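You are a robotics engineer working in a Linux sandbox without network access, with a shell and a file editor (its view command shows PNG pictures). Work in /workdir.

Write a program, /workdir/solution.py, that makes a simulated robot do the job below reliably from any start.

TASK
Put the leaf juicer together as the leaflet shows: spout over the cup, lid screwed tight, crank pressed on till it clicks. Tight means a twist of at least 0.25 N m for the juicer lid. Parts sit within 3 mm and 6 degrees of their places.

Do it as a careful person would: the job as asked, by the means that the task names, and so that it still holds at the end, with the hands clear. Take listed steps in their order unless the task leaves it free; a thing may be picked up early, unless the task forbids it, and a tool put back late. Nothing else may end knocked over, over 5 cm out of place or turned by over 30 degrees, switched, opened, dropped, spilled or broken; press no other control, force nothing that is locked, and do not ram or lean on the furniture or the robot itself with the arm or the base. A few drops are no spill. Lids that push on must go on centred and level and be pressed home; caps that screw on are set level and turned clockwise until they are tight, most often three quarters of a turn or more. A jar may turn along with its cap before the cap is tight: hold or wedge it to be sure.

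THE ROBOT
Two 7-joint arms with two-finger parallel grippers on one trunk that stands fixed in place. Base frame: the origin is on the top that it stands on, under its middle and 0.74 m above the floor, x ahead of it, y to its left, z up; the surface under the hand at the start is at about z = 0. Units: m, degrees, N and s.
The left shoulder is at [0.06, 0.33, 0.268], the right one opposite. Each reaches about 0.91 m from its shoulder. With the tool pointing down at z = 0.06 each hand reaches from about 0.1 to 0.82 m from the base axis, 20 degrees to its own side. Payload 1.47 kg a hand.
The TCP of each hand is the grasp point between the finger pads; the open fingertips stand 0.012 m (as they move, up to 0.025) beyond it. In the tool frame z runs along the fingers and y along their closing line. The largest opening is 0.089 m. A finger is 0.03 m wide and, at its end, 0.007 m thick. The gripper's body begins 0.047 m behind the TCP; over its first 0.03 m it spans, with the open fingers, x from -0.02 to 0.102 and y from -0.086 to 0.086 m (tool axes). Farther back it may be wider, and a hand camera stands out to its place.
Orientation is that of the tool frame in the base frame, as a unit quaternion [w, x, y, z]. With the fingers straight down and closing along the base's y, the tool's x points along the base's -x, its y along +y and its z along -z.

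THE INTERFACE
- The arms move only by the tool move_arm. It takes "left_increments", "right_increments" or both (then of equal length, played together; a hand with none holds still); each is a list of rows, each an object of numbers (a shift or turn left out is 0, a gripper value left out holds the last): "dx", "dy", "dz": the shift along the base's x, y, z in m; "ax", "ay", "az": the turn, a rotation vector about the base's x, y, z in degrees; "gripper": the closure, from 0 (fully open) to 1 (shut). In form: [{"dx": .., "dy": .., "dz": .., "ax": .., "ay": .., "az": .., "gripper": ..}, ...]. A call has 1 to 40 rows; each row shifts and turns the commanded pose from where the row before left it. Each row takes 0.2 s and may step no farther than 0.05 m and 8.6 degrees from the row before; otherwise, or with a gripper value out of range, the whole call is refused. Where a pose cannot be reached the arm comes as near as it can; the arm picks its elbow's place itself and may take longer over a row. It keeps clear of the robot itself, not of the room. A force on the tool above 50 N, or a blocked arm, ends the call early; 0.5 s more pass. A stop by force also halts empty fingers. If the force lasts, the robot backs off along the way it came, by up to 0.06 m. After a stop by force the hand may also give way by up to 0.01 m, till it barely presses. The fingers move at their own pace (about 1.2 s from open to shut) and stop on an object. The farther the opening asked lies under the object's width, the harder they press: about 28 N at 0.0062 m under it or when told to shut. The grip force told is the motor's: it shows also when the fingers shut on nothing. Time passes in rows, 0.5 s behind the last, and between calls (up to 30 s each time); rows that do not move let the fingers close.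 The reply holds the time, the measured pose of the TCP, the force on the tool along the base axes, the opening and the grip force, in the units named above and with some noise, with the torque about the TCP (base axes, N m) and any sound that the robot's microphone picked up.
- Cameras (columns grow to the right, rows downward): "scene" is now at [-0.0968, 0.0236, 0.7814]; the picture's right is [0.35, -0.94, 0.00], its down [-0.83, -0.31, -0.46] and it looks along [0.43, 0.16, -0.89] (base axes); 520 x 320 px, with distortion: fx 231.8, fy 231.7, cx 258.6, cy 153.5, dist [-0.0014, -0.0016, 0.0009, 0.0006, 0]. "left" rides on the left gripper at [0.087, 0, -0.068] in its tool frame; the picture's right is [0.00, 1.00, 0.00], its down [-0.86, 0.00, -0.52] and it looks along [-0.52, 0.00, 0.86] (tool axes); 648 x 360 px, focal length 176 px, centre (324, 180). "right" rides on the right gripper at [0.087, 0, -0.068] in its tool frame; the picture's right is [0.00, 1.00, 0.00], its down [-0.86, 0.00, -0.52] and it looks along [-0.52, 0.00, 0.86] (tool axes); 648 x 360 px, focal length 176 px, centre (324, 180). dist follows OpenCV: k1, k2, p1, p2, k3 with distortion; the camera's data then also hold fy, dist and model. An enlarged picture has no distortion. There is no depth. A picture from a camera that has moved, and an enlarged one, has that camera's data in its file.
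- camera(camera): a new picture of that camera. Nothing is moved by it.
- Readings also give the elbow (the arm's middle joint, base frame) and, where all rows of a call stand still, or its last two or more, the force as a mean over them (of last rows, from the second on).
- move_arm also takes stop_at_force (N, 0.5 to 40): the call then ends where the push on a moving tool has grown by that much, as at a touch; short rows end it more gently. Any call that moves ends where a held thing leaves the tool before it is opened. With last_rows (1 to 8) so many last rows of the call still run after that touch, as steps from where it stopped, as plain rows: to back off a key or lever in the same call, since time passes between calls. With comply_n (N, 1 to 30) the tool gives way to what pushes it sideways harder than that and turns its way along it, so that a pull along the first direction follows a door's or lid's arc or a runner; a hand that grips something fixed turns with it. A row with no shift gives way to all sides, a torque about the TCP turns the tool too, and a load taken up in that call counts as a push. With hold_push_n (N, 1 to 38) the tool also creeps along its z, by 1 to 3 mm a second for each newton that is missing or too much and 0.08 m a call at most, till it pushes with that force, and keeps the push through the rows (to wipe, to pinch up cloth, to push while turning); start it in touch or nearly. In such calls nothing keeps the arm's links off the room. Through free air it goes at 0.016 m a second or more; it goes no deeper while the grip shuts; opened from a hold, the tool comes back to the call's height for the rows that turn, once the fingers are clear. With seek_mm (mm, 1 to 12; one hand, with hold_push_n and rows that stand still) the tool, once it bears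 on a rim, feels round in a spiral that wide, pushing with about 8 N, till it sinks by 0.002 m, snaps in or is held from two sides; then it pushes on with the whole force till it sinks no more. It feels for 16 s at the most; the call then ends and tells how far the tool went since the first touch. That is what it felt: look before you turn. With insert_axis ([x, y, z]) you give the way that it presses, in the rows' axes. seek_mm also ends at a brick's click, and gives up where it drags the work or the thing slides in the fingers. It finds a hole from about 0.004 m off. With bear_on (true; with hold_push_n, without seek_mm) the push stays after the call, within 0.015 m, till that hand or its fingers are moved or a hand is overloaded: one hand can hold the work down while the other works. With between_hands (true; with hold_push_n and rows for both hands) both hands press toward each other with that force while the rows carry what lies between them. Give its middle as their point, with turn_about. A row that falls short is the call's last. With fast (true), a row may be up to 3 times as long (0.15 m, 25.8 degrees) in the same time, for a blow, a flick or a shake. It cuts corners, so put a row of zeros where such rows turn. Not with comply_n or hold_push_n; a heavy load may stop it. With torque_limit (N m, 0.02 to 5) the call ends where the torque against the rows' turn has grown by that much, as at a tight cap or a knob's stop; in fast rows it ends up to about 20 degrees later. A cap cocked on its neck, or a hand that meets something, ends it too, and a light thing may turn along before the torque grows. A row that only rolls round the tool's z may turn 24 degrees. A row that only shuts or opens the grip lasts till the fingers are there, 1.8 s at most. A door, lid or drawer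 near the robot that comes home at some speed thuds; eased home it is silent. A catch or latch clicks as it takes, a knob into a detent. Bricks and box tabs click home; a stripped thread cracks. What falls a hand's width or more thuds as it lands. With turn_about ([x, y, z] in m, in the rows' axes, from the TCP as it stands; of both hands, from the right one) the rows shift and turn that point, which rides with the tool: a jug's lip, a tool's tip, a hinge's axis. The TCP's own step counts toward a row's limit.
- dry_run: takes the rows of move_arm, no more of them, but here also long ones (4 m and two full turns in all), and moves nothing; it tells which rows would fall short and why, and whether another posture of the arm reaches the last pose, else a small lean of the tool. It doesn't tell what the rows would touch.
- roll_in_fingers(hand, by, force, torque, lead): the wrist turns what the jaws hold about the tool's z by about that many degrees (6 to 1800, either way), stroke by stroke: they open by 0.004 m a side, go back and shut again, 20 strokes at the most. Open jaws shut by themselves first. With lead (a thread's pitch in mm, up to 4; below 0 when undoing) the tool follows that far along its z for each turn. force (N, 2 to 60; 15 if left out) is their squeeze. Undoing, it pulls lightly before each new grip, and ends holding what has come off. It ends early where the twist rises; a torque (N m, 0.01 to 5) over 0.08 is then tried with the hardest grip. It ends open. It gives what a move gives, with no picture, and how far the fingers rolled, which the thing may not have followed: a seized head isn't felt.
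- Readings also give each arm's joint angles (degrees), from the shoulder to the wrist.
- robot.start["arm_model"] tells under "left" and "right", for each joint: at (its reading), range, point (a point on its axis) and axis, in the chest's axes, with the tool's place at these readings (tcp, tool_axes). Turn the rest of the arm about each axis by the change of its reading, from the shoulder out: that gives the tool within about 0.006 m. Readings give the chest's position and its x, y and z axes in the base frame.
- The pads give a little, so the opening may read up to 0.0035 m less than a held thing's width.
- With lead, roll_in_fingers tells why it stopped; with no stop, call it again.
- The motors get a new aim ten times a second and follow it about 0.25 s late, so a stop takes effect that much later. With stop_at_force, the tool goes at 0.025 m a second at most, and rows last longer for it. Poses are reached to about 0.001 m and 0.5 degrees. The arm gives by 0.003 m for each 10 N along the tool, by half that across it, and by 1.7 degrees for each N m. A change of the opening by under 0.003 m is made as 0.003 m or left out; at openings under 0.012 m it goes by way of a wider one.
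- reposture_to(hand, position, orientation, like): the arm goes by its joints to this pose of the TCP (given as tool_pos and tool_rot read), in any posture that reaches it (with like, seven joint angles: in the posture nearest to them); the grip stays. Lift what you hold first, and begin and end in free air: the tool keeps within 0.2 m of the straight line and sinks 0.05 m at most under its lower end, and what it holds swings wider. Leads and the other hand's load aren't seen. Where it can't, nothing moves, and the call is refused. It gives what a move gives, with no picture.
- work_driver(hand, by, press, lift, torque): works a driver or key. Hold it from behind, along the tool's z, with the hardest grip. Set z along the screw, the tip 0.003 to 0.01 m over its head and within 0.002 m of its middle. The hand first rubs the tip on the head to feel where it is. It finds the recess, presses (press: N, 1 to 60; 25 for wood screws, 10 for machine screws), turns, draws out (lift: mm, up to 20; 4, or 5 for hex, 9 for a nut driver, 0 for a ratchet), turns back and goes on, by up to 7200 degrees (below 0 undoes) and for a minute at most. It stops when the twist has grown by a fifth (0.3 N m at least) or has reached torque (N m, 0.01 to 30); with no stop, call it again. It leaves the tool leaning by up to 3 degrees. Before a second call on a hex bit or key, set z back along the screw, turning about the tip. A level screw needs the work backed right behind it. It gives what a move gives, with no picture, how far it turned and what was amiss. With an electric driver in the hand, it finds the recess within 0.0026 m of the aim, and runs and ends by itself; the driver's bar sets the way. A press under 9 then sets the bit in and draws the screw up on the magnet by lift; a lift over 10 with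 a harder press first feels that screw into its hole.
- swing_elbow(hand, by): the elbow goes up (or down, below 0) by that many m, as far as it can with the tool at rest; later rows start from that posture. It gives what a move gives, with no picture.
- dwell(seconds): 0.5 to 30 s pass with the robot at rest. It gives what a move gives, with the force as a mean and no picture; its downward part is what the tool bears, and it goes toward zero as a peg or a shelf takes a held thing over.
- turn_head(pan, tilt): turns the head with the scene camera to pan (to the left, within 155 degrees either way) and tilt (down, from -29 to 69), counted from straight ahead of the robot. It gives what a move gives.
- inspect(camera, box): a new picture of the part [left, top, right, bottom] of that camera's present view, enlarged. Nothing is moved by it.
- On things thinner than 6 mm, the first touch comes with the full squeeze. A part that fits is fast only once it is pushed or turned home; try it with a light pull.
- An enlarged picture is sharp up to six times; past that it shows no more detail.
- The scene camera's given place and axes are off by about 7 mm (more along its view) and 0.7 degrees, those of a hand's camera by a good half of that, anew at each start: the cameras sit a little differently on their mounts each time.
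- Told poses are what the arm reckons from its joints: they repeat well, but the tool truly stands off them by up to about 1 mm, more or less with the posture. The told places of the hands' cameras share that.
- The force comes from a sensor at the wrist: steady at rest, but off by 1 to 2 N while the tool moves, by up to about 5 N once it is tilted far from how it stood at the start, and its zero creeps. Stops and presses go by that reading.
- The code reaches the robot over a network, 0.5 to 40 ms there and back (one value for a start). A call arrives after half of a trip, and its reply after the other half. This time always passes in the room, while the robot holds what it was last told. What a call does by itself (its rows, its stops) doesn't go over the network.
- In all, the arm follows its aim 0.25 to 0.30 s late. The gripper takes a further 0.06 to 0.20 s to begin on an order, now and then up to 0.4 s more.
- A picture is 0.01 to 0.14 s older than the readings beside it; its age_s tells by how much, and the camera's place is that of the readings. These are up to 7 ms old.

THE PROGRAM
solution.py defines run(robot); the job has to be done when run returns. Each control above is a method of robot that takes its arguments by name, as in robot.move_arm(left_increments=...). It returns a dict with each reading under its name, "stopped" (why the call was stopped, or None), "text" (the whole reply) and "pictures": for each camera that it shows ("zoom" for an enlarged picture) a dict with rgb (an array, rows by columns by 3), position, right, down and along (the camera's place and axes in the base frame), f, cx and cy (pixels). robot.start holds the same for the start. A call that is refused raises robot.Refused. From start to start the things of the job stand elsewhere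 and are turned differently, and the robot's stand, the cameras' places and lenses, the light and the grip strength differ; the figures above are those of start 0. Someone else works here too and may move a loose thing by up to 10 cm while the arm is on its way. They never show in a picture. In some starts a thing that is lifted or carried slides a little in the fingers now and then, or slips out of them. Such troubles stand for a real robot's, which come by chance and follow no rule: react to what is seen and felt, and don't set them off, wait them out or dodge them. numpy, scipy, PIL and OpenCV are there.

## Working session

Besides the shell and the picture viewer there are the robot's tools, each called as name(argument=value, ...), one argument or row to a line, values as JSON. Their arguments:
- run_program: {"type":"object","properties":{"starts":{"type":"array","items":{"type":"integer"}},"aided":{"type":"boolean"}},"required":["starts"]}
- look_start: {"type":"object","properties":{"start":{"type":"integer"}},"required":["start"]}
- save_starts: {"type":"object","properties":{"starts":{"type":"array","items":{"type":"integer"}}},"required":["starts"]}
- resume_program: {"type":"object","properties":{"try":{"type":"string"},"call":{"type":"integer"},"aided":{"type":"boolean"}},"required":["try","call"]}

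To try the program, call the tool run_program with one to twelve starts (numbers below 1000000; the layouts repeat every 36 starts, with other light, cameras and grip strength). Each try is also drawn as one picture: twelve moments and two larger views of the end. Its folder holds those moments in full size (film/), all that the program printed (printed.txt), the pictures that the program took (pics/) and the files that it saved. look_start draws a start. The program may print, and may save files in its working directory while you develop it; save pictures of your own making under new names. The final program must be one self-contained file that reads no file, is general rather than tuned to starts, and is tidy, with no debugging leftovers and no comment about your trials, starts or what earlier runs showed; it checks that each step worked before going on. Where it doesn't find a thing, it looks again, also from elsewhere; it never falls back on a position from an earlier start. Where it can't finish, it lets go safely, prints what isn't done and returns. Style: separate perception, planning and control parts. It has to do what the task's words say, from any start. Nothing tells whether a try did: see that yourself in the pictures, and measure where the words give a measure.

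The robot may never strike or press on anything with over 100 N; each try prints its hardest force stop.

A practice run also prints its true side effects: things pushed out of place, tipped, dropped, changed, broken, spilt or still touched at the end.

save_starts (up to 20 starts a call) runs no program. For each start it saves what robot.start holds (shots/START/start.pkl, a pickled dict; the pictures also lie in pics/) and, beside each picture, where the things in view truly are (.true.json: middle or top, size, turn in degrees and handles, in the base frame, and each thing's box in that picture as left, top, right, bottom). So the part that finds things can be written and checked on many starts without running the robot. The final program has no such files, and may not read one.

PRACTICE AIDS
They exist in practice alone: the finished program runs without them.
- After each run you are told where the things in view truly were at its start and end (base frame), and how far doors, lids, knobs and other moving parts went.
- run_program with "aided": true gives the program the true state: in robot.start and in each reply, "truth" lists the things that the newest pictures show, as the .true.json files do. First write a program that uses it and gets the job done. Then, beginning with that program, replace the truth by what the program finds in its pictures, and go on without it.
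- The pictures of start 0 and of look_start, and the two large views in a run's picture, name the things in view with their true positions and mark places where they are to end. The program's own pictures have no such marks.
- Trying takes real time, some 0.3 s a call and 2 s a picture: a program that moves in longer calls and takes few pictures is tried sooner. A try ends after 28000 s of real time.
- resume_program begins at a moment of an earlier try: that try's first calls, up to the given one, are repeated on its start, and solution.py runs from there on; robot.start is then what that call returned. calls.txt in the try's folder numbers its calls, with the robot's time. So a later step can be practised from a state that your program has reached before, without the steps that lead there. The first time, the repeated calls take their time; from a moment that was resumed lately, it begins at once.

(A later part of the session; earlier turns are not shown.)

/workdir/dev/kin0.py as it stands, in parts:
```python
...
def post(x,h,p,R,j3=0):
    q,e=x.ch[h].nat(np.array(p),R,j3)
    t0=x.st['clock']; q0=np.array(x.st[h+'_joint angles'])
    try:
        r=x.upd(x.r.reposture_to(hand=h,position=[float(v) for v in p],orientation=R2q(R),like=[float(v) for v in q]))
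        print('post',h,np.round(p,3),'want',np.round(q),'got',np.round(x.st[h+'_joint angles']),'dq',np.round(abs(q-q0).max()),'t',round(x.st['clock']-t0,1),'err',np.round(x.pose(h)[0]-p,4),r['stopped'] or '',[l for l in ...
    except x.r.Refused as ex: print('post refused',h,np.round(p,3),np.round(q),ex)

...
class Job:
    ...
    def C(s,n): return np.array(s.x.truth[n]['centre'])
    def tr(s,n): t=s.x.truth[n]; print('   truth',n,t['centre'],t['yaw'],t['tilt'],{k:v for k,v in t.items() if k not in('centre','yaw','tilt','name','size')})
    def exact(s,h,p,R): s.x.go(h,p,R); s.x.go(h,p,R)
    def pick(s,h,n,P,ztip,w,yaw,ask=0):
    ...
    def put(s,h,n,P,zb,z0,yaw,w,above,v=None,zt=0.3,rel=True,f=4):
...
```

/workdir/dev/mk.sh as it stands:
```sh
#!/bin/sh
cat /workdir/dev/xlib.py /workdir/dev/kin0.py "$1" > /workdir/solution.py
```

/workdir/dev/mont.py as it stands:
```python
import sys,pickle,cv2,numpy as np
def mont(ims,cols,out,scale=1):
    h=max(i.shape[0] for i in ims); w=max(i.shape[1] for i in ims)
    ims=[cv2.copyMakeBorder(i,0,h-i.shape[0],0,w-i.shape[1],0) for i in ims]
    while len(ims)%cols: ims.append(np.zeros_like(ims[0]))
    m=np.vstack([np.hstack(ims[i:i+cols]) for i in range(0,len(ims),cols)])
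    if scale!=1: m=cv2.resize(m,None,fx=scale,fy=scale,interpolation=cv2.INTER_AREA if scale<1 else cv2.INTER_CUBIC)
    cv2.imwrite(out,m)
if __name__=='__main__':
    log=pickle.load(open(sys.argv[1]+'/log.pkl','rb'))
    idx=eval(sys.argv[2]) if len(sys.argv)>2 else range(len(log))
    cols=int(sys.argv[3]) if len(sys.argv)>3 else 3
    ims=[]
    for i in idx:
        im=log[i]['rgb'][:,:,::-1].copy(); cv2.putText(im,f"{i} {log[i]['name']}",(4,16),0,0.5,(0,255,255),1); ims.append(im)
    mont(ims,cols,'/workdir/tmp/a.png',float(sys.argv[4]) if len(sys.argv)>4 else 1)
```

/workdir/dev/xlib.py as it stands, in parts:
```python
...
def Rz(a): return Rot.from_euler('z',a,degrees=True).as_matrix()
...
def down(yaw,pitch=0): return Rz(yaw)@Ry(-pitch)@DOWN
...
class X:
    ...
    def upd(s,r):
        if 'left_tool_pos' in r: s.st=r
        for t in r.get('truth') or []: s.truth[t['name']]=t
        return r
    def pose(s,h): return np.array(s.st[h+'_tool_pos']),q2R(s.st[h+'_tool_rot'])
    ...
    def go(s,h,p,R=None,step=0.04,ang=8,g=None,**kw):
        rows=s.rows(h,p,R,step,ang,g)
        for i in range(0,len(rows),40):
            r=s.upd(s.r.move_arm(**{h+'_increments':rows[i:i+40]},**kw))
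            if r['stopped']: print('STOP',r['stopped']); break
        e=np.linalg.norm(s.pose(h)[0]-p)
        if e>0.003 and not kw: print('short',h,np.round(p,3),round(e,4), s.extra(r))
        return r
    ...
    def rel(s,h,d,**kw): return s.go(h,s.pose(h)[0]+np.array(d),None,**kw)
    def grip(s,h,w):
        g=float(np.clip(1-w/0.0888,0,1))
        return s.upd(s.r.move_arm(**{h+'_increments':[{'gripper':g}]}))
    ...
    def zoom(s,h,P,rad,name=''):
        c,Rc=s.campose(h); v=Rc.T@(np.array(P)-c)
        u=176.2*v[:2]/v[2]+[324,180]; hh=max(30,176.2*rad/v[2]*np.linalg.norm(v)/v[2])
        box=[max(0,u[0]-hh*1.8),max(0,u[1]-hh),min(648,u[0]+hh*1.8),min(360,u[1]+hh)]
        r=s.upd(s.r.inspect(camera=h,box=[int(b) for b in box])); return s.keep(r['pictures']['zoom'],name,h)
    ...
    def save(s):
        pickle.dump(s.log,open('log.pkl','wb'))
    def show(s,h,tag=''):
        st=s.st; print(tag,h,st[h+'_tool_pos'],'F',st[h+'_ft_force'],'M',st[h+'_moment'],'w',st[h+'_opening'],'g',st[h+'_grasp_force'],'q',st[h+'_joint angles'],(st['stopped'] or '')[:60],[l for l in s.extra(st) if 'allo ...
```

resume_program(
  try="runs/009_start27",
  call=51,
  aided=true,
)

```text
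start 27: the program ran to its end; ended at 129 s after 52 calls; force stops 1, the hardest at 50 N; side effects: none; picture: runs/010_start27/film.png
truly, at the start (base frame, m): juice cup middle [0.119, -0.211, 0.026], turned -173.0 degrees; foam sieve middle [0.259, -0.511, 0.012], turned 41.0 degrees; spouted bowl middle [0.307, 0.165, 0.035], turned 109.0 degrees; strainer basket middle [0.142, 0.182, 0.031], turned -19.0 degrees; seal ring middle [0.117, -0.028, 0.005], turned -15.0 degrees; juicer auger middle [0.365, -0.186, 0.053], turned 19.0 degrees; juicer lid middle [0.281, -0.382, 0.022], turned 159.0 degrees; juicer crank middle [0.387, -0.562, 0.011], turned -179.0 degrees; juicer leaflet middle [0.631, -0.216, 0.133], turned -79.0 degrees
truly, at the end (base frame, m): juice cup middle [0.1, -0.239, 0.026], turned 179.0 degrees; foam sieve middle [0.237, -0.24, 0.024], turned -165.0 degrees; spouted bowl middle [0.238, -0.191, 0.113], turned -91.0 degrees; strainer basket middle [0.238, -0.175, 0.127], turned 9.0 degrees; seal ring middle [0.117, -0.029, 0.005], turned -15.0 degrees; juicer auger middle [0.239, -0.175, 0.152], turned 49.0 degrees; juicer lid middle [0.281, -0.382, 0.022], turned 159.0 degrees; juicer crank middle [0.387, -0.562, 0.011], turned -179.0 degrees
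et [0.238, -0.175, 0.127] 10.0 0 {'foot_top_z': [0.097, 0.158]}
post right [ 0.117 -0.028  0.2  ] want [ 79. -31.   0. 150.  -0.  61.  79.] got [ 76. -31.   3. 150.   1.  61.  78.] dq 39.0 t 1.5 err [-0.0002  0.0006 -0.0007]  ['stops so far: 1, the hardest at 50 N']
pick seal ring right [0.1169, -0.0278, 0.024] F [0.2, 0.2, 0.0] M [-0.03, 0.01, 0.01] w 0.0512 g 1.0 q [73.4, -3.1, 6.1, 162.4, 2.1, 20.3, 77.5]  ['stops so far: 1, the hardest at 50 N']
post right [ 0.238 -0.175  0.26 ] want [ 41. -50.   0. 151.  -0.  79.  41.] got [ 39. -50.   1. 151.   1.  79.  40.] dq 37.0 t 1.5 err [0.0002 0.     0.0003]  ['stops so far: 1, the hardest at 50 N']
STOP stopped in row 6 (right hand): the force on the tool changed by as much as was asked; the commanded pose now lies on the row's line, as far along as the tool got
put seal ring right [0.2383, -0.1746, 0.1702] F [-0.3, 0.2, 0.9] M [-0.03, 0.02, 0.02] w 0.0504 g 0.0 q [38.9, -47.5, 2.0, 164.8, 1.8, 62.5, 39.4] stopped in row 6 (right hand): the force on the tool changed ['stops so far: 1, the hardest at 50 N']
   bottom at 0.1462
   truth seal ring [0.117, -0.029, 0.005] -15.0 0 {'foot_top_z': [0.0, 0.01]}
post right [ 0.365 -0.186  0.2  ] want [ 25. -24.   0. 145.   0.  59.  55.] got [ 25. -24.   0. 145.   0.  59.  55.] dq 26.0 t 1.4 err [ 0.0007 -0.0005 -0.0002]  ['stops so far: 1, the hardest at 50 N']
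pick juicer auger right [0.3645, -0.1854, 0.103] F [0.2, 0.3, 0.0] M [-0.04, 0.01, -0.01] w 0.012 g 28.0 q [24.2, -13.3, 1.2, 154.0, 0.5, 39.3, 54.6]  ['stops so far: 1, the hardest at 50 N']
post right [ 0.238 -0.175  0.33 ] want [ 41. -48.   0. 139.  -0.  89.  41.] got [ 41. -48.   0. 139.   0.  90.  41.] dq 21.0 t 1.2 err [-0.0003  0.     -0.0001]  ['stops so far: 1, the hardest at 50 N']
STOP stopped in row 19 (right hand): the force on the tool changed by as much as was asked; the commanded pose now lies on the row's line, as far along as the tool got
put juicer auger right [0.2381, -0.1753, 0.2022] F [-0.1, 0.0, 0.3] M [-0.07, 0.02, 0.0] w 0.012 g 27.9 q [40.8, -49.2, 0.2, 160.2, 0.1, 69.0, 40.5] stopped in row 19 (right hand): the force on the tool change ['stops so far: 1, the hardest at 50 N']
   bottom at 0.0992
   truth juicer auger [0.239, -0.175, 0.152] 49.0 0 {'foot_top_z': [0.1, 0.205]}
post left [ 0.189 -0.044  0.231] want [  68.  -35.    0.  174.  -11.   -9. -171.] got [  66.  -35.   -2.  173.  -24.   -8. -161.] dq 149.0 t 3.6 err [0.     0.0007 0.0003]  ['stops so far: 1, the hardest at 50 N']
```

```bash
cd /workdir; head -14 runs/010_start27/printed.txt | cut -c1-300; cat runs/010_start27/calls.txt | tr '\n' ';' | cut -c900-2500; python3 dev/mont.py runs/010_start27 "range(len(log))" 4 0.7
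```

```text
post left [0.35 0.05 0.3 ] want [ 44. -15.   0. 120.  -0.  74.  44.] got [ 41. -15.   3. 121.   1.  74.  43.] dq 220.0 t 5.0 err [0.0001 0.0001 0.0001]  ['stops so far: 1, the hardest at 50 N']
post left [0.35 0.45 0.3 ] want [-22. -33.   0. 135.  -0.  78. -22.] got [-22. -32.  -0. 135.  -0.  78. -22.] dq 66.0 t 2.2 err [-0.0001  0.0005 -0.0004]  ['stops so far: 1, the hardest at 50 N']
post right [ 0.33 -0.1   0.33] want [ 40. -24.   0. 124.  -0.  81.  40.] got [ 39. -24.   2. 124.   0.  80.  40.] dq 77.0 t 2.4 err [ 0.      0.0004 -0.0002]  ['stops so far: 1, the hardest at 50 N']
post refused right [0.142 0.182 0.2  ] [ 81.  11.   0. 109.   0.  61. 111.] it found no way there; nothing moved
short right [0.142 0.182 0.073] 0.0061 ['right hand out of reach, approached as far as the arm can: row 11 (row 11: the arm would meet the other arm; short by 0.006 m and 0.0 degrees)', "right joints allow a turn about the tool's z of: [60.0, 0.0]", 'stops so far: 1, the hardest at 50 N']
short right [0.142 0.182 0.073] 0.0065 ['right hand out of reach, approached as far as the arm can: row 1 (row 1: the arm would meet the other arm; short by 0.006 m and 1.0 degrees)', "right joints allow a turn about the tool's z of: [60.0, 0.0]", 'stops so far: 1, the hardest at 50 N']
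pick strainer basket right [0.1446, 0.1776, 0.0775] F [-0.1, 0.1, 0.2] M [-0.02, -0.03, 0.0] w 0.0436 g 27.7 q [56.0, 22.3, 25.8, 117.2, -13.6, 43.3, 119.2]  ['stops so far: 1, the hardest at 50 N']
short right [0.142 0.182 0.2  ] 0.121 ['right hand out of reach, approached as far as the arm can: row 1 (row 1: the arm would meet the other arm; short by 0.028 m and 0.0 degrees)', "right joints allow a turn about the tool's z of: [0.0, 0.0]", 'stops so far: 1, the hardest at 50 N']
short right [0.144 0.177 0.33 ] 0.2499 ['right hand out of reach, approached as far as the arm can: row 1 (row 1: the arm would meet the other arm; short by 0.036 m and 0.0 degrees)', "right joints allow a turn about the tool's z of: [0.0, 0.0]", 'stops so far: 1, the hardest at 50 N']
post right [ 0.238 -0.175  0.33 ] want [ 41. -48.   0. 139.  -0.  89.  41.] got [ 41. -48.   0. 139.   0.  89.  41.] dq 78.0 t 2.4 err [-0.0001 -0.0003  0.0001]  ['stops so far: 1, the hardest at 50 N']
STOP stopped in row 17 (right hand): the force on the tool changed by as much as was asked; the commanded pose now lies on the row's line, as far along as the tool got
put strainer basket right [0.2384, -0.1741, 0.174] F [1.0, -0.2, 0.8] M [-0.03, -0.03, 0.01] w 0.0436 g 27.4 q [40.7, -47.3, 0.5, 163.9, 0.4, 63.4, 40.9] stopped in row 17 (right hand): the force on the tool change ['stops so far: 1, the hardest at 50 N']
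   bottom at 0.09649999999999999
   truth strainer basket [0.238, -0.175, 0.127] 10.0 0 {'foot_top_z': [0.097, 0.158]}
9 s move_arm;48 61.0 s move_arm;49 62.2 s move_arm;50 62.2 s inspect;51 62.2 s inspect;52 63.2 s dwell;53 63.2 s camera;54 68.2 s reposture_to;55 70.4 s reposture_to;56 72.8 s reposture_to;57 73.5 s move_arm;58 76.4 s move_arm;59 77.1 s move_arm;60 79.0 s move_arm;61 79.7 s move_arm;62 79.7 s inspect;63 80.4 s move_arm;64 82.8 s reposture_to;65 83.9 s move_arm;66 84.6 s move_arm;67 88.5 s move_arm;68 89.7 s move_arm;69 91.0 s move_arm;70 91.0 s inspect;71 92.5 s reposture_to;72 93.6 s move_arm;73 95.2 s move_arm;74 95.9 s move_arm;75 97.2 s move_arm;76 98.8 s move_arm;77 98.8 s inspect;78 99.7 s move_arm;79 101.2 s reposture_to;80 102.2 s move_arm;81 102.9 s move_arm;82 104.9 s move_arm;83 106.0 s move_arm;84 107.2 s move_arm;85 107.2 s inspect;86 108.6 s reposture_to;87 109.9 s move_arm;88 111.0 s move_arm;89 111.8 s move_arm;90 113.1 s move_arm;91 114.2 s move_arm;92 114.3 s inspect;93 115.6 s move_arm;94 116.8 s reposture_to;95 117.7 s move_arm;96 118.4 s move_arm;97 122.7 s move_arm;98 123.8 s move_arm;99 125.1 s move_arm;100 125.2 s inspect;101 128.7 s reposture_to;102 128.7 s inspect;
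```

View /workdir/tmp/a.png

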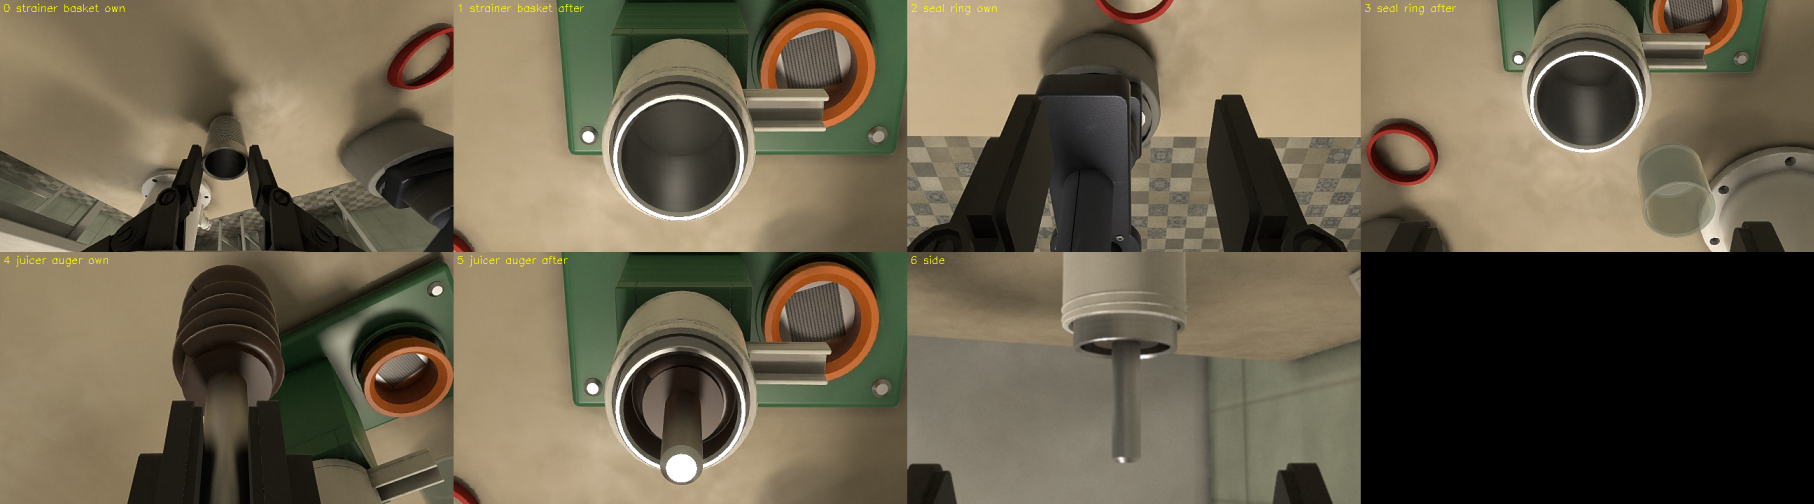

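```bash
cd /workdir; cat > dev/e7.py <<'E'
def run(robot):
    j=Job(robot); x=j.x; h='right'
    B=np.array([0.238,-0.175]);
    P=j.C('seal ring')
    post(x,h,[P[0],P[1],0.2],down(180))
    for ask in (0.049,0.048,0.047,0.046,0.044):
        x.grip(h,0.07)
        j.exact(h,[P[0],P[1],0.0235],down(180))
        x.grip(h,ask); x.show(h,'ring %.3f'%ask)
        x.go(h,[P[0],P[1],0.04],down(180),step=0.01); x.zoom(h,np.array([P[0],P[1],0.02]),0.04,'ring %.3f'%ask); j.tr('seal ring'); x.show(h)
        j.exact(h,[P[0],P[1],0.0235],down(180))
    x.grip(h,0.07)
    x.go(h,[P[0],P[1],0.2])
    z=j.pick('right','seal ring',j.C('seal ring'),0.0035,0.052,180,ask=0.048)
    j.put('right','seal ring',B,0.148,z,180,0.052,0.015,zt=0.26,f=3)
    z=j.pick('right','juicer auger',j.C('juicer auger'),0.078,0.012,150)
    j.put('right','juicer auger',B,0.1,z,180,0.012,0.07,zt=0.33)
    z=j.pick('right','juicer lid',j.C('juicer lid'),0.008,0.06,150)
    j.put('right','juicer lid',B,0.13,z,180,0.06,0.085,zt=0.3,rel=False)
    x.zoom(h,np.array([B[0],B[1],0.15]),0.045,'lid on'); j.tr('juicer lid')
    x.save()
E
dev/mk.sh dev/e7.py
```

```text
(no output)
```

resume_program(
  try="runs/010_start27",
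  call=70,
  aided=true,
)

```text
start 27: the program ran to its end; ended at 188 s after 88 calls; force stops 3, the hardest at 51 N; side effects: juicer lid is still touched; picture: runs/011_start27/film.png
truly, at the start (base frame, m): juice cup middle [0.119, -0.211, 0.026], turned -173.0 degrees; foam sieve middle [0.259, -0.511, 0.012], turned 41.0 degrees; spouted bowl middle [0.307, 0.165, 0.035], turned 109.0 degrees; strainer basket middle [0.142, 0.182, 0.031], turned -19.0 degrees; seal ring middle [0.117, -0.028, 0.005], turned -15.0 degrees; juicer auger middle [0.365, -0.186, 0.053], turned 19.0 degrees; juicer lid middle [0.281, -0.382, 0.022], turned 159.0 degrees; juicer crank middle [0.387, -0.562, 0.011], turned -179.0 degrees; juicer leaflet middle [0.631, -0.216, 0.133], turned -79.0 degrees
truly, at the end (base frame, m): juice cup middle [0.1, -0.239, 0.026], turned 179.0 degrees; foam sieve middle [0.237, -0.24, 0.024], turned -165.0 degrees; spouted bowl middle [0.238, -0.191, 0.113], turned -90.0 degrees; seal ring middle [0.117, -0.034, 0.005], turned -25.0 degrees; juicer auger middle [0.237, -0.175, 0.152], turned 54.0 degrees; juicer lid middle [0.238, -0.175, 0.165], turned -172.0 degrees; juicer crank middle [0.387, -0.562, 0.011], turned -179.0 degrees; juicer leaflet middle [0.631, -0.216, 0.133], turned -79.0 degrees
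 q [38.9, -46.7, 1.8, 164.0, 1.8, 63.1, 39.3] stopped in row 6 (right hand): the force on the tool changed ['stops so far: 4, the hardest at 51 N']
   bottom at 0.1453
   truth seal ring [0.117, -0.034, 0.005] -25.0 0 {'foot_top_z': [0.0, 0.01]}
post right [ 0.365 -0.186  0.2  ] want [ 25. -24.   0. 145.   0.  59.  55.] got [ 25. -24.   1. 145.   0.  59.  55.] dq 26.0 t 1.3 err [0.0003 0.0002 0.    ]  ['stops so far: 4, the hardest at 51 N']
pick juicer auger right [0.3651, -0.186, 0.1026] F [0.0, 0.4, 0.3] M [-0.07, 0.0, 0.01] w 0.012 g 28.1 q [24.1, -13.2, 1.2, 153.9, 0.5, 39.3, 54.9]  ['stops so far: 4, the hardest at 51 N']
post right [ 0.238 -0.175  0.33 ] want [ 41. -48.   0. 139.  -0.  89.  41.] got [ 41. -48.   0. 139.   0.  89.  41.] dq 21.0 t 1.3 err [-0.0001  0.0002 -0.0003]  ['stops so far: 4, the hardest at 51 N']
STOP stopped in row 20 (right hand): the force on the tool changed by as much as was asked; the commanded pose now lies on the row's line, as far along as the tool got
put juicer auger right [0.2385, -0.1747, 0.2037] F [-0.2, -0.1, 0.7] M [-0.05, -0.02, 0.0] w 0.012 g 27.5 q [40.8, -49.2, 0.1, 159.9, 0.2, 69.2, 40.6] stopped in row 20 (right hand): the force on the tool change ['stops so far: 4, the hardest at 51 N']
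   bottom at 0.1011
   truth juicer auger [0.237, -0.175, 0.152] 54.0 0 {'foot_top_z': [0.099, 0.205]}
post right [ 0.281 -0.382  0.2  ] want [-13. -52.   0. 162.  -0.  70.  17.] got [-13. -52.  -0. 162.  -0.  70.  17.] dq 54.0 t 1.8 err [ 0.0001 -0.0006  0.    ]  ['stops so far: 4, the hardest at 51 N']
pick juicer lid right [0.2818, -0.3823, 0.0294] F [-0.6, 0.4, 3.2] M [-0.07, 0.02, 0.02] w 0.0604 g 27.5 q [-13.2, -20.6, -0.1, 177.6, -0.2, 22.9, 17.0]  ['stops so far: 4, the hardest at 51 N']
post right [ 0.238 -0.175  0.3  ] want [ 41. -49.   0. 144.  -0.  85.  41.] got [ 39. -49.   1. 144.   1.  85.  40.] dq 54.0 t 1.7 err [-0.0005  0.0005  0.0004]  ['stops so far: 4, the hardest at 51 N']
STOP stopped in row 20 (right hand): the force on the tool changed by as much as was asked; the commanded pose now lies on the row's line, as far along as the tool got
put juicer lid right [0.2384, -0.1752, 0.173] F [-0.3, -0.1, 1.1] M [-0.01, -0.03, 0.01] w 0.0604 g 27.7 q [38.3, -47.5, 2.6, 164.2, 2.1, 63.3, 39.4] stopped in row 20 (right hand): the force on the tool change ['stops so far: 4, the hardest at 51 N']
   bottom at 0.14359999999999998
   truth juicer lid [0.238, -0.175, 0.165] -172.0 0 {'foot_top_z': [0.144, 0.187]}
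```

```bash
cd /workdir; grep -v ^post runs/011_start27/printed.txt | sed 's/q \[[^]]*\]//' | cut -c1-200 | head -30;  python3 dev/mont.py runs/011_start27 "range(len(log))" 4 0.7
```

```text
ring 0.049 right [0.1172, -0.0278, 0.0234] F [0.4, 0.2, 0.9] M [-0.07, 0.04, 0.0] w 0.048 g 1.0   ['stops so far: 1, the hardest at 50 N']
   truth seal ring [0.117, -0.028, 0.016] -15.0 1 {'foot_top_z': [0.011, 0.022]}
 right [0.1171, -0.0283, 0.0393] F [0.0, 0.5, -0.1] M [-0.07, -0.02, 0.01] w 0.048 g 1.1   ['stops so far: 1, the hardest at 50 N']
short right [ 0.117 -0.028  0.024] 0.0077 ["right joints allow a turn about the tool's z of: [90.0, -140.0]", 'stops so far: 1, the hardest at 50 N']
short right [ 0.117 -0.028  0.024] 0.0065 ["right joints allow a turn about the tool's z of: [90.0, -140.0]", 'stops so far: 1, the hardest at 50 N']
STOP stopped in row 1 (right hand): the force on the tool passed its limit at 50 N (the readings are from after the stop); the commanded pose is now the measured one
short right [ 0.117 -0.028  0.024] 0.005 ["right joints allow a turn about the tool's z of: [90.0, -140.0]", 'stops so far: 2, the hardest at 50 N', 'stopped in row 1 (right hand): the force on the to
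ring 0.048 right [0.1168, -0.0289, 0.0232] F [0.1, -0.3, 1.5] M [-0.1, -0.01, -0.02] w 0.0488 g 1.2   ['stops so far: 2, the hardest at 50 N']
   truth seal ring [0.117, -0.028, 0.006] -16.0 2 {'foot_top_z': [0.0, 0.012]}
 right [0.1172, -0.0279, 0.0398] F [0.1, 0.2, -0.3] M [-0.03, 0.0, 0.0] w 0.0476 g 0.0   ['stops so far: 2, the hardest at 50 N']
short right [ 0.117 -0.028  0.024] 0.0083 ["right joints allow a turn about the tool's z of: [90.0, -140.0]", 'stops so far: 2, the hardest at 50 N']
short right [ 0.117 -0.028  0.024] 0.007 ["right joints allow a turn about the tool's z of: [90.0, -140.0]", 'stops so far: 2, the hardest at 50 N']
STOP stopped in row 1 (right hand): the force on the tool passed its limit at 50 N (the readings are from after the stop); the commanded pose is now the measured one
short right [ 0.117 -0.028  0.024] 0.0048 ["right joints allow a turn about the tool's z of: [90.0, -140.0]", 'stops so far: 3, the hardest at 50 N', 'stopped in row 1 (right hand): the force on the t
ring 0.047 right [0.1174, -0.0274, 0.0234] F [0.5, -0.1, 1.4] M [-0.03, 0.04, 0.01] w 0.0476 g 0.9   ['stops so far: 3, the hardest at 50 N']
   truth seal ring [0.116, -0.028, 0.016] -17.0 0 {'foot_top_z': [0.011, 0.022]}
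 right [0.116, -0.0285, 0.0397] F [0.0, 0.0, 0.0] M [0.0, -0.01, 0.0] w 0.0472 g 1.3   ['stops so far: 3, the hardest at 50 N']
ring 0.046 right [0.1166, -0.0277, 0.0241] F [0.3, 0.1, 0.1] M [-0.02, 0.04, 0.0] w 0.0444 g 1.0   ['stops so far: 3, the hardest at 50 N']
   truth seal ring [0.118, -0.029, 0.017] -23.0 0 {'foot_top_z': [0.012, 0.022]}
 right [0.1174, -0.0287, 0.0397] F [0.1, -0.3, -0.1] M [0.04, 0.0, -0.01] w 0.0448 g 1.3   ['stops so far: 3, the hardest at 50 N']
ring 0.044 right [0.1166, -0.0283, 0.0239] F [0.3, 0.2, 0.5] M [0.01, 0.03, 0.0] w 0.0424 g 1.5   ['stops so far: 3, the hardest at 50 N']
   truth seal ring [0.118, -0.028, 0.005] -26.0 0 {'foot_top_z': [0.0, 0.01]}
 right [0.1174, -0.0282, 0.0393] F [0.4, 0.0, 0.2] M [0.0, 0.05, 0.0] w 0.0428 g 0.1   ['stops so far: 3, the hardest at 50 N']
short right [ 0.117 -0.028  0.024] 0.0095 ["right joints allow a turn about the tool's z of: [100.0, -140.0]", 'stops so far: 3, the hardest at 50 N']
STOP stopped in row 1 (right hand): the force on the tool passed its limit at 51 N (the readings are from after the stop); the commanded pose is now the measured one
short right [ 0.117 -0.028  0.024] 0.0106 ["right joints allow a turn about the tool's z of: [100.0, -150.0]", 'stops so far: 4, the hardest at 51 N', 'stopped in row 1 (right hand): the force on the 
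pick seal ring right [0.1175, -0.028, 0.0263] F [0.1, 0.1, 0.3] M [-0.02, 0.0, 0.0] w 0.0476 g 0.8   ['stops so far: 4, the hardest at 51 N']
STOP stopped in row 6 (right hand): the force on the tool changed by as much as was asked; the commanded pose now lies on the row's line, as far along as the tool got
put seal ring right [0.2388, -0.1745, 0.1716] F [-0.2, -0.1, 1.1] M [0.0, 0.01, 0.01] w 0.0468 g 0.0  stopped in row 6 (right hand): the force on the tool changed ['stops so far: 4, the hardest at 51 
   bottom at 0.1453
```

View /workdir/tmp/a.png

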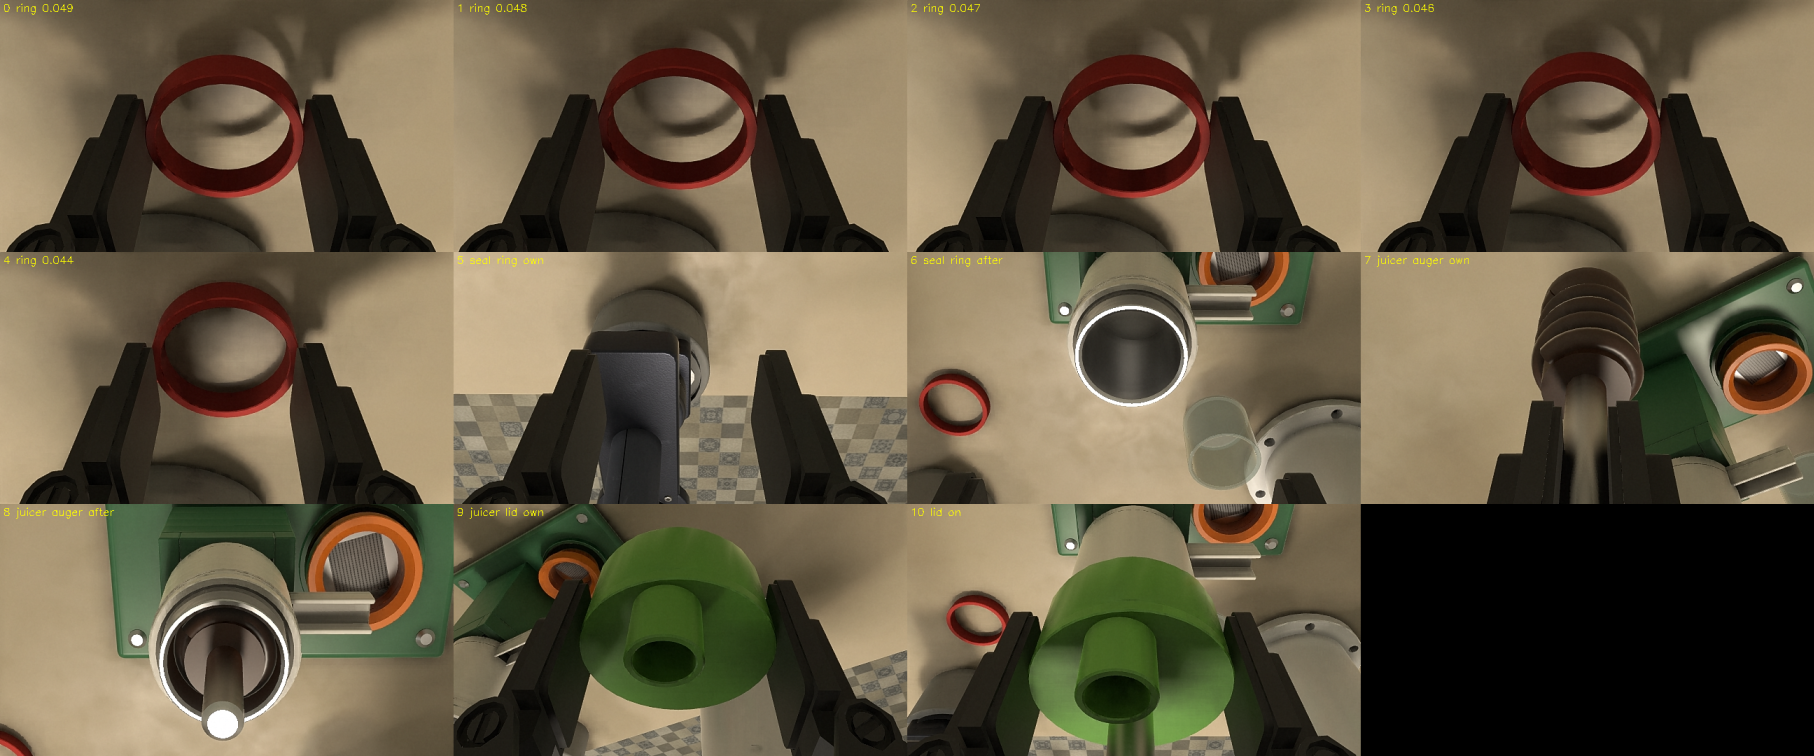

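```bash
cd /workdir; cat > dev/e8.py <<'E'
def run(robot):
    j=Job(robot); x=j.x; h='right'
    B=np.array([0.238,-0.175]);
    P=j.C('seal ring')
    o=down(180)@[0,0.0215,0]
    post(x,h,[P[0]+o[0],P[1]+o[1],0.2],down(180))
    x.grip(h,0.019)
    j.exact(h,[P[0]+o[0],P[1]+o[1],0.030],down(180))
    x.zoom(h,np.array([P[0],P[1],0.005]),0.04,'ring before')
    x.grip(h,0); x.show(h,'ring')
    x.zoom(h,np.array([P[0],P[1],0.005]),0.04,'ring pinched'); j.tr('seal ring')
    x.rel(h,[0,0,0.03],step=0.01); x.zoom(h,np.array([P[0],P[1],0.035]),0.04,'ring up'); j.tr('seal ring'); x.show(h)
    x.rel(h,[0,0,0.15]); x.upd(robot.dwell(seconds=5)); x.zoom(h,np.array([P[0],P[1],0.185]),0.04,'ring up'); j.tr('seal ring'); x.show(h)
    d=x.pose(h)[0]-j.C('seal ring')
    j.put('right','seal ring',B+d[:2],0.148,d[2]+0.005,180,0.006,0.015,zt=0.26,f=3)
    z=j.pick('right','juicer auger',j.C('juicer auger'),0.078,0.012,150)
    j.put('right','juicer auger',B,0.1,z,180,0.012,0.07,zt=0.33)
    z=j.pick('right','juicer lid',j.C('juicer lid'),0.010,0.06,150)
    j.put('right','juicer lid',B,0.13,z,90+180,0.06,0.085,zt=0.3,rel=False)
    x.zoom(h,np.array([B[0],B[1],0.15]),0.045,'lid on'); j.tr('juicer lid')
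    for k in range(7):
        r=x.upd(robot.move_arm(right_increments=[{'az':-6}]*5+[{}]*2,hold_push_n=4,torque_limit=0.35)); x.show(h,'turn'); 
        x.upd(robot.camera(camera='right')); j.tr('juicer lid')
        if r['stopped']: break
    x.save()
E
dev/mk.sh dev/e8.py
```

```text
(no output)
```

resume_program(
  try="runs/010_start27",
  call=70,
  aided=true,
)

```text
start 27: the program ran to its end; ended at 164 s after 64 calls; force stops 0; side effects: juicer lid is still touched; picture: runs/012_start27/film.png
truly, at the start (base frame, m): juice cup middle [0.119, -0.211, 0.026], turned -173.0 degrees; foam sieve middle [0.259, -0.511, 0.012], turned 41.0 degrees; spouted bowl middle [0.307, 0.165, 0.035], turned 109.0 degrees; strainer basket middle [0.142, 0.182, 0.031], turned -19.0 degrees; seal ring middle [0.117, -0.028, 0.005], turned -15.0 degrees; juicer auger middle [0.365, -0.186, 0.053], turned 19.0 degrees; juicer lid middle [0.281, -0.382, 0.022], turned 159.0 degrees; juicer crank middle [0.387, -0.562, 0.011], turned -179.0 degrees; juicer leaflet middle [0.631, -0.216, 0.133], turned -79.0 degrees
truly, at the end (base frame, m): juice cup middle [0.1, -0.239, 0.026], turned 179.0 degrees; foam sieve middle [0.237, -0.24, 0.024], turned -165.0 degrees; spouted bowl middle [0.237, -0.191, 0.113], turned -92.0 degrees; seal ring middle [0.238, -0.176, 0.153], turned -25.0 degrees; juicer auger middle [0.238, -0.175, 0.152], turned 46.0 degrees; juicer lid middle [0.238, -0.175, 0.164], turned 68.0 degrees; juicer leaflet middle [0.631, -0.216, 0.133], turned -79.0 degrees
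 got [ 41. -49.   0. 144.   0.  85. -49.] dq 66.0 t 2.0 err [-0.0008  0.      0.0001]  ['stops so far: 1, the hardest at 50 N']
STOP stopped in row 17 (right hand): the force on the tool changed by as much as was asked; the commanded pose now lies on the row's line, as far along as the tool got
put juicer lid right [0.2384, -0.1749, 0.1883] F [-0.1, 0.1, 0.2] M [-0.03, 0.0, 0.0] w 0.0604 g 27.2 q [40.7, -48.2, 0.6, 162.0, 0.1, 66.4, -49.1] stopped in row 17 (right hand): the force on the tool change ['stops so far: 1, the hardest at 50 N']
   bottom at 0.1575
   truth juicer lid [0.238, -0.175, 0.179] -81.0 1 {'foot_top_z': [0.157, 0.201]}
turn right [0.2384, -0.175, 0.1796] F [0.0, 0.1, 0.2] M [-0.02, -0.01, 0.01] w 0.0604 g 27.7 q [33.5, -47.7, 7.2, 162.9, 5.7, 65.1, -24.2]  ['stops so far: 1, the hardest at 50 N']
   truth juicer lid [0.238, -0.175, 0.17] -111.0 1 {'foot_top_z': [0.149, 0.192]}
turn right [0.2386, -0.1748, 0.1742] F [-0.7, 0.1, 4.2] M [0.04, 0.12, 0.04] w 0.0604 g 27.3 q [26.6, -48.7, 13.4, 163.8, 11.6, 64.6, 0.8]  ['stops so far: 1, the hardest at 50 N']
   truth juicer lid [0.238, -0.175, 0.165] -142.0 0 {'foot_top_z': [0.144, 0.187]}
turn right [0.2386, -0.1747, 0.1739] F [0.0, -0.6, 3.3] M [-0.01, 0.02, 0.04] w 0.0604 g 27.7 q [19.9, -50.1, 19.9, 163.5, 16.9, 65.8, 25.8]  ['stops so far: 1, the hardest at 50 N']
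   truth juicer lid [0.238, -0.175, 0.165] -171.0 0 {'foot_top_z': [0.143, 0.187]}
turn right [0.2385, -0.175, 0.1735] F [-0.1, -0.9, 3.8] M [-0.03, 0.01, 0.05] w 0.0604 g 27.4 q [13.2, -52.5, 26.1, 163.4, 22.4, 67.6, 51.2]  ['stops so far: 1, the hardest at 50 N']
   truth juicer lid [0.238, -0.175, 0.165] 158.0 0 {'foot_top_z': [0.143, 0.186]}
turn right [0.2383, -0.1753, 0.1731] F [1.1, -1.4, 3.5] M [-0.05, -0.09, 0.04] w 0.0604 g 27.0 q [6.6, -55.6, 31.9, 163.1, 27.8, 70.0, 76.1]  ['stops so far: 1, the hardest at 50 N']
   truth juicer lid [0.238, -0.175, 0.164] 128.0 0 {'foot_top_z': [0.143, 0.186]}
turn right [0.238, -0.1756, 0.173] F [-0.7, -0.5, 3.8] M [-0.09, -0.03, 0.04] w 0.0604 g 27.7 q [0.2, -59.2, 37.3, 162.5, 32.9, 73.1, 101.2]  ['stops so far: 1, the hardest at 50 N']
   truth juicer lid [0.238, -0.175, 0.164] 99.0 0 {'foot_top_z': [0.142, 0.185]}
turn right [0.2379, -0.1755, 0.1726] F [-1.3, -0.2, 3.5] M [-0.03, 0.0, 0.03] w 0.0604 g 27.3 q [-6.0, -63.4, 42.1, 161.8, 37.8, 77.0, 126.6]  ['stops so far: 1, the hardest at 50 N']
   truth juicer lid [0.238, -0.175, 0.164] 68.0 0 {'foot_top_z': [0.142, 0.185]}
```

```bash
cd /workdir; grep -v ^post runs/012_start27/printed.txt | sed 's/q \[[^]]*\]//;s/..stops so far.*//' | cut -c1-200 | head -16;  python3 dev/mont.py runs/012_start27 "range(len(log))" 4 0.7
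cat > dev/e9.py <<'E'
def run(robot):
    j=Job(robot); x=j.x; h='right'
    B=np.array([0.238,-0.175]);
    for k in range(4):
        r=x.upd(robot.roll_in_fingers(hand=h,by=720,force=25,torque=0.4,lead=3)); x.show(h,'roll'); print(r['text'].split('\n')[-6:], [k for k in r if not k.startswith(('left_','right_'))])
        x.upd(robot.camera(camera='right')); j.tr('juicer lid'); j.tr('spouted bowl')
        if r['stopped']: break
    x.save()
E
dev/mk.sh dev/e9.py; tail -2 runs/012_start27/calls.txt
```

```text
ring right [0.117, -0.0488, 0.0308] F [0.1, 0.2, 0.0] M [-0.03, 0.0, 0.01] w 0.0088 g 27.8   
   truth seal ring [0.117, -0.027, 0.005] -16.0 0 {'foot_top_z': [0.0, 0.01]}
   truth seal ring [0.117, -0.028, 0.035] -16.0 0 {'foot_top_z': [0.03, 0.04]}
 right [0.1168, -0.0494, 0.0604] F [0.2, 0.4, 0.1] M [-0.05, 0.01, 0.0] w 0.0088 g 27.6   
   truth seal ring [0.117, -0.028, 0.185] -26.0 1 {'foot_top_z': [0.18, 0.191]}
 right [0.117, -0.0497, 0.2105] F [0.0, 0.2, -0.2] M [-0.03, 0.0, 0.0] w 0.0072 g 27.9   
STOP stopped in row 5 (right hand): the force on the tool changed by as much as was asked; the commanded pose now lies on the row's line, as far along as the tool got
put seal ring right [0.2377, -0.1965, 0.1828] F [0.3, 0.2, 0.7] M [-0.03, 0.01, -0.01] w 0.0072 g 28.0  stopped in row 5 (right hand): the force on the tool changed 
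   bottom at 0.1523
   truth seal ring [0.237, -0.174, 0.153] -21.0 0 {'foot_top_z': [0.148, 0.158]}
pick juicer auger right [0.3649, -0.1865, 0.1019] F [0.2, 0.4, 0.4] M [-0.02, 0.02, 0.0] w 0.012 g 27.7   
STOP stopped in row 19 (right hand): the force on the tool changed by as much as was asked; the commanded pose now lies on the row's line, as far along as the tool got
put juicer auger right [0.2375, -0.1755, 0.2012] F [-0.1, 0.0, 0.1] M [-0.05, 0.03, 0.0] w 0.012 g 27.7  stopped in row 19 (right hand): the force on the tool change 
   bottom at 0.09929999999999999
   truth juicer auger [0.237, -0.175, 0.152] 49.0 0 {'foot_top_z': [0.099, 0.205]}
pick juicer lid right [0.2814, -0.3816, 0.0308] F [0.2, 0.1, 0.4] M [0.0, 0.02, 0.0] w 0.0604 g 27.2   
133 163.8 s move_arm
134 163.8 s camera
```

View /workdir/tmp/a.png

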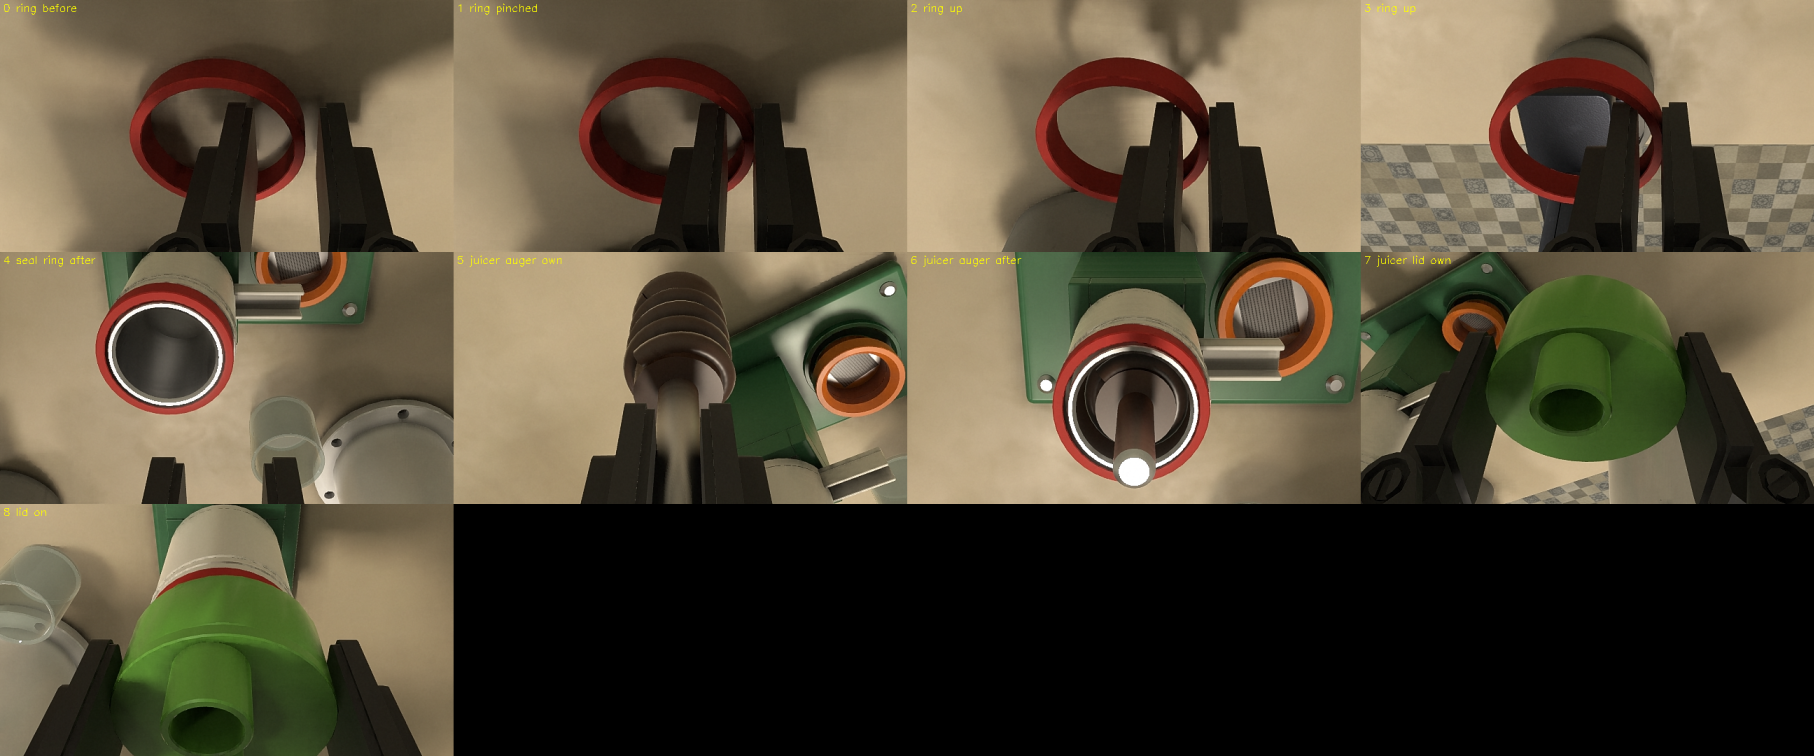

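resume_program(
  try="runs/012_start27",
  call=132,
  aided=true,
)

```text
start 27: the program ran to its end; ended at 213 s after 4 calls; force stops 0; side effects: none; picture: runs/013_start27/film.png
truly, at the start (base frame, m): juice cup middle [0.119, -0.211, 0.026], turned -173.0 degrees; foam sieve middle [0.259, -0.511, 0.012], turned 41.0 degrees; spouted bowl middle [0.307, 0.165, 0.035], turned 109.0 degrees; strainer basket middle [0.142, 0.182, 0.031], turned -19.0 degrees; seal ring middle [0.117, -0.028, 0.005], turned -15.0 degrees; juicer auger middle [0.365, -0.186, 0.053], turned 19.0 degrees; juicer lid middle [0.281, -0.382, 0.022], turned 159.0 degrees; juicer crank middle [0.387, -0.562, 0.011], turned -179.0 degrees; juicer leaflet middle [0.631, -0.216, 0.133], turned -79.0 degrees
truly, at the end (base frame, m): juice cup middle [0.1, -0.239, 0.026], turned 179.0 degrees; foam sieve middle [0.237, -0.24, 0.024], turned -165.0 degrees; spouted bowl middle [0.238, -0.191, 0.113], turned -90.0 degrees; strainer basket middle [0.238, -0.175, 0.127], turned 9.0 degrees; seal ring middle [0.238, -0.176, 0.153], turned -23.0 degrees; juicer auger middle [0.364, -0.187, 0.053], turned 26.0 degrees; juicer lid middle [0.238, -0.175, 0.157], turned -132.0 degrees; juicer leaflet middle [0.631, -0.216, 0.133], turned -79.0 degrees
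roll right [0.2379, -0.1751, 0.1668] F [-0.1, 0.0, 0.2] M [0.0, -0.03, 0.01] w 0.0748 g 0.0 q [2.1, -57.2, 36.3, 163.3, 32.1, 71.2, 103.6] the twist at the wrist rose to the torque asked for ['stops so far: 1, the hardest at 50 N', 'fingers rolled: 571.0', 'strokes: 5']
['chest axes: [[1.0, 0.0, 0.0], [0.0, 1.0, 0.0], [0.0, 0.0, 1.0]]', 'head pan, tilt: [-14.2, 64.0]', 'stops so far: 1, the hardest at 50 N', 'fingers rolled: 571.0', 'strokes: 5', 'stopped: the twist at the wrist rose to the torque asked for'] ['stopped', 'text', 'clock', 'chest position', 'chest axes', 'head pan, tilt', 'stops so far', 'fingers rolled', 'strokes', 'truth', 'pictures']
   truth juicer lid [0.238, -0.175, 0.157] -132.0 0 {'foot_top_z': [0.136, 0.179]}
   truth spouted bowl [0.238, -0.191, 0.113] -90.0 0 {'foot_top_z': [0.078, 0.148]}
```

```bash
cd /workdir; cat > dev/e10.py <<'E'
def run(robot):
    j=Job(robot); x=j.x; h='right'
    B=np.array([0.238,-0.175]);
    P=j.C('seal ring')
    o=down(180)@[0,0.0215,0]
    post(x,h,[P[0]+o[0],P[1]+o[1],0.2],down(180))
    x.grip(h,0.019)
    j.exact(h,[P[0]+o[0],P[1]+o[1],0.030],down(180))
    x.grip(h,0); x.show(h,'ring')
    x.rel(h,[0,0,0.18]); x.zoom(h,np.array([P[0],P[1],0.185]),0.04,'ring up'); j.tr('seal ring'); x.show(h)
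    d=x.pose(h)[0]-j.C('seal ring')
    j.put('right','seal ring',B+d[:2],0.148,d[2]+0.005,180,0.006,0.015,zt=0.26,f=3)
    z=j.pick('right','juicer auger',j.C('juicer auger'),0.078,0.012,150)
    j.put('right','juicer auger',B,0.1,z,180,0.012,0.07,zt=0.33)
    z=j.pick('right','juicer lid',j.C('juicer lid'),0.010,0.06,150)
    j.put('right','juicer lid',B,0.14,z,150+(-90+10-159),0.06,0.075,zt=0.3,rel=False)
    x.upd(robot.move_arm(right_increments=[{}]*12,hold_push_n=5)); x.show(h,'push');x.upd(robot.camera(camera='right')); j.tr('juicer lid')
    r=x.upd(robot.roll_in_fingers(hand=h,by=1080,force=25,torque=0.4,lead=4)); x.show(h,'roll')
    x.upd(robot.camera(camera='right')); j.tr('juicer lid')
    x.rel(h,[0,0,0.1]); x.zoom(h,np.array([B[0],B[1],0.17]),0.045,'lid on')
    # crank
    c=j.C('juicer crank'); yw=np.radians(x.truth['juicer crank']['yaw'])
    ex=np.array([np.cos(yw),np.sin(yw),0]); ey=np.array([0,0,1.]); ez=np.cross(ex,ey)
    Rc=np.c_[ex,ey,ez]; O=c-Rc@[0.0325,0,0.021]
    a=np.radians(25); d=-np.array([0,np.cos(a),np.sin(a)]); xt=np.array([0,-np.sin(a),np.cos(a)])
    Rg=np.c_[xt,np.cross(d,xt),d]; pg=np.array([0.065,0,0.026])-d*(0.025-0.003)
    R=Rc@Rg; p=O+Rc@pg
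    post(x,h,p+[0,0,0.2],R); x.grip(h,0.042)
    j.exact(h,p-R[:,2]*0.05,R); x.zoom(h,c,0.05,'crank before'); j.exact(h,p,R); x.grip(h,0); x.show(h,'crank')
    x.rel(h,[0,0,0.15]); x.zoom(h,c+[0,0,0.15],0.06,'crank held'); j.tr('juicer crank')
    Ru=Rz(200); O2=np.array([0.42,-0.42,0]); R=Ru@Rg; p=O2+Ru@pg
    post(x,h,p+[0,0,0.15],R); x.zoom(h,O2+[-0.03,0,0.17],0.06,'crank held'); j.tr('juicer crank')
    j.exact(h,p+[0,0,0.012],R); x.go(h,p-[0,0,0.005],R,step=0.004,stop_at_force=3); x.show(h,'down'); print(p)
    x.grip(h,0.04); x.rel(h,[0,0,0.12]); x.zoom(h,O2+[-0.03,0,0.02],0.06,'crank up'); j.tr('juicer crank')
    t=x.truth['juicer crank']; O3=np.array(t['centre'])-Rz(t['yaw'])@[0.0325,0,0.021]
    z=j.pick(h,'juicer crank',O3,0.004,0.022,t['yaw'])
    x.upd(robot.camera(camera='right')); j.tr('juicer auger'); A=j.C('juicer auger')
    j.put(h,'juicer crank',A[:2],0.19,z,-90,0.022,0.025,zt=0.3,rel=False,f=4)
    for f in (6,10,15,20,25,30):
        r=x.upd(robot.move_arm(right_increments=[{}]*6,hold_push_n=f)); x.show(h,'push %d'%f);x.upd(robot.camera(camera='right')); j.tr('juicer crank')
        if 'click' in r['text']: print(r['text'],r.keys()); break
    x.grip(h,0.04); x.rel(h,[0,0,0.1]); x.zoom(h,np.array([B[0],B[1]-0.03,0.2]),0.06,'done'); j.tr('juicer crank')
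    x.save()
E
dev/mk.sh dev/e10.py
```

```text
(no output)
```

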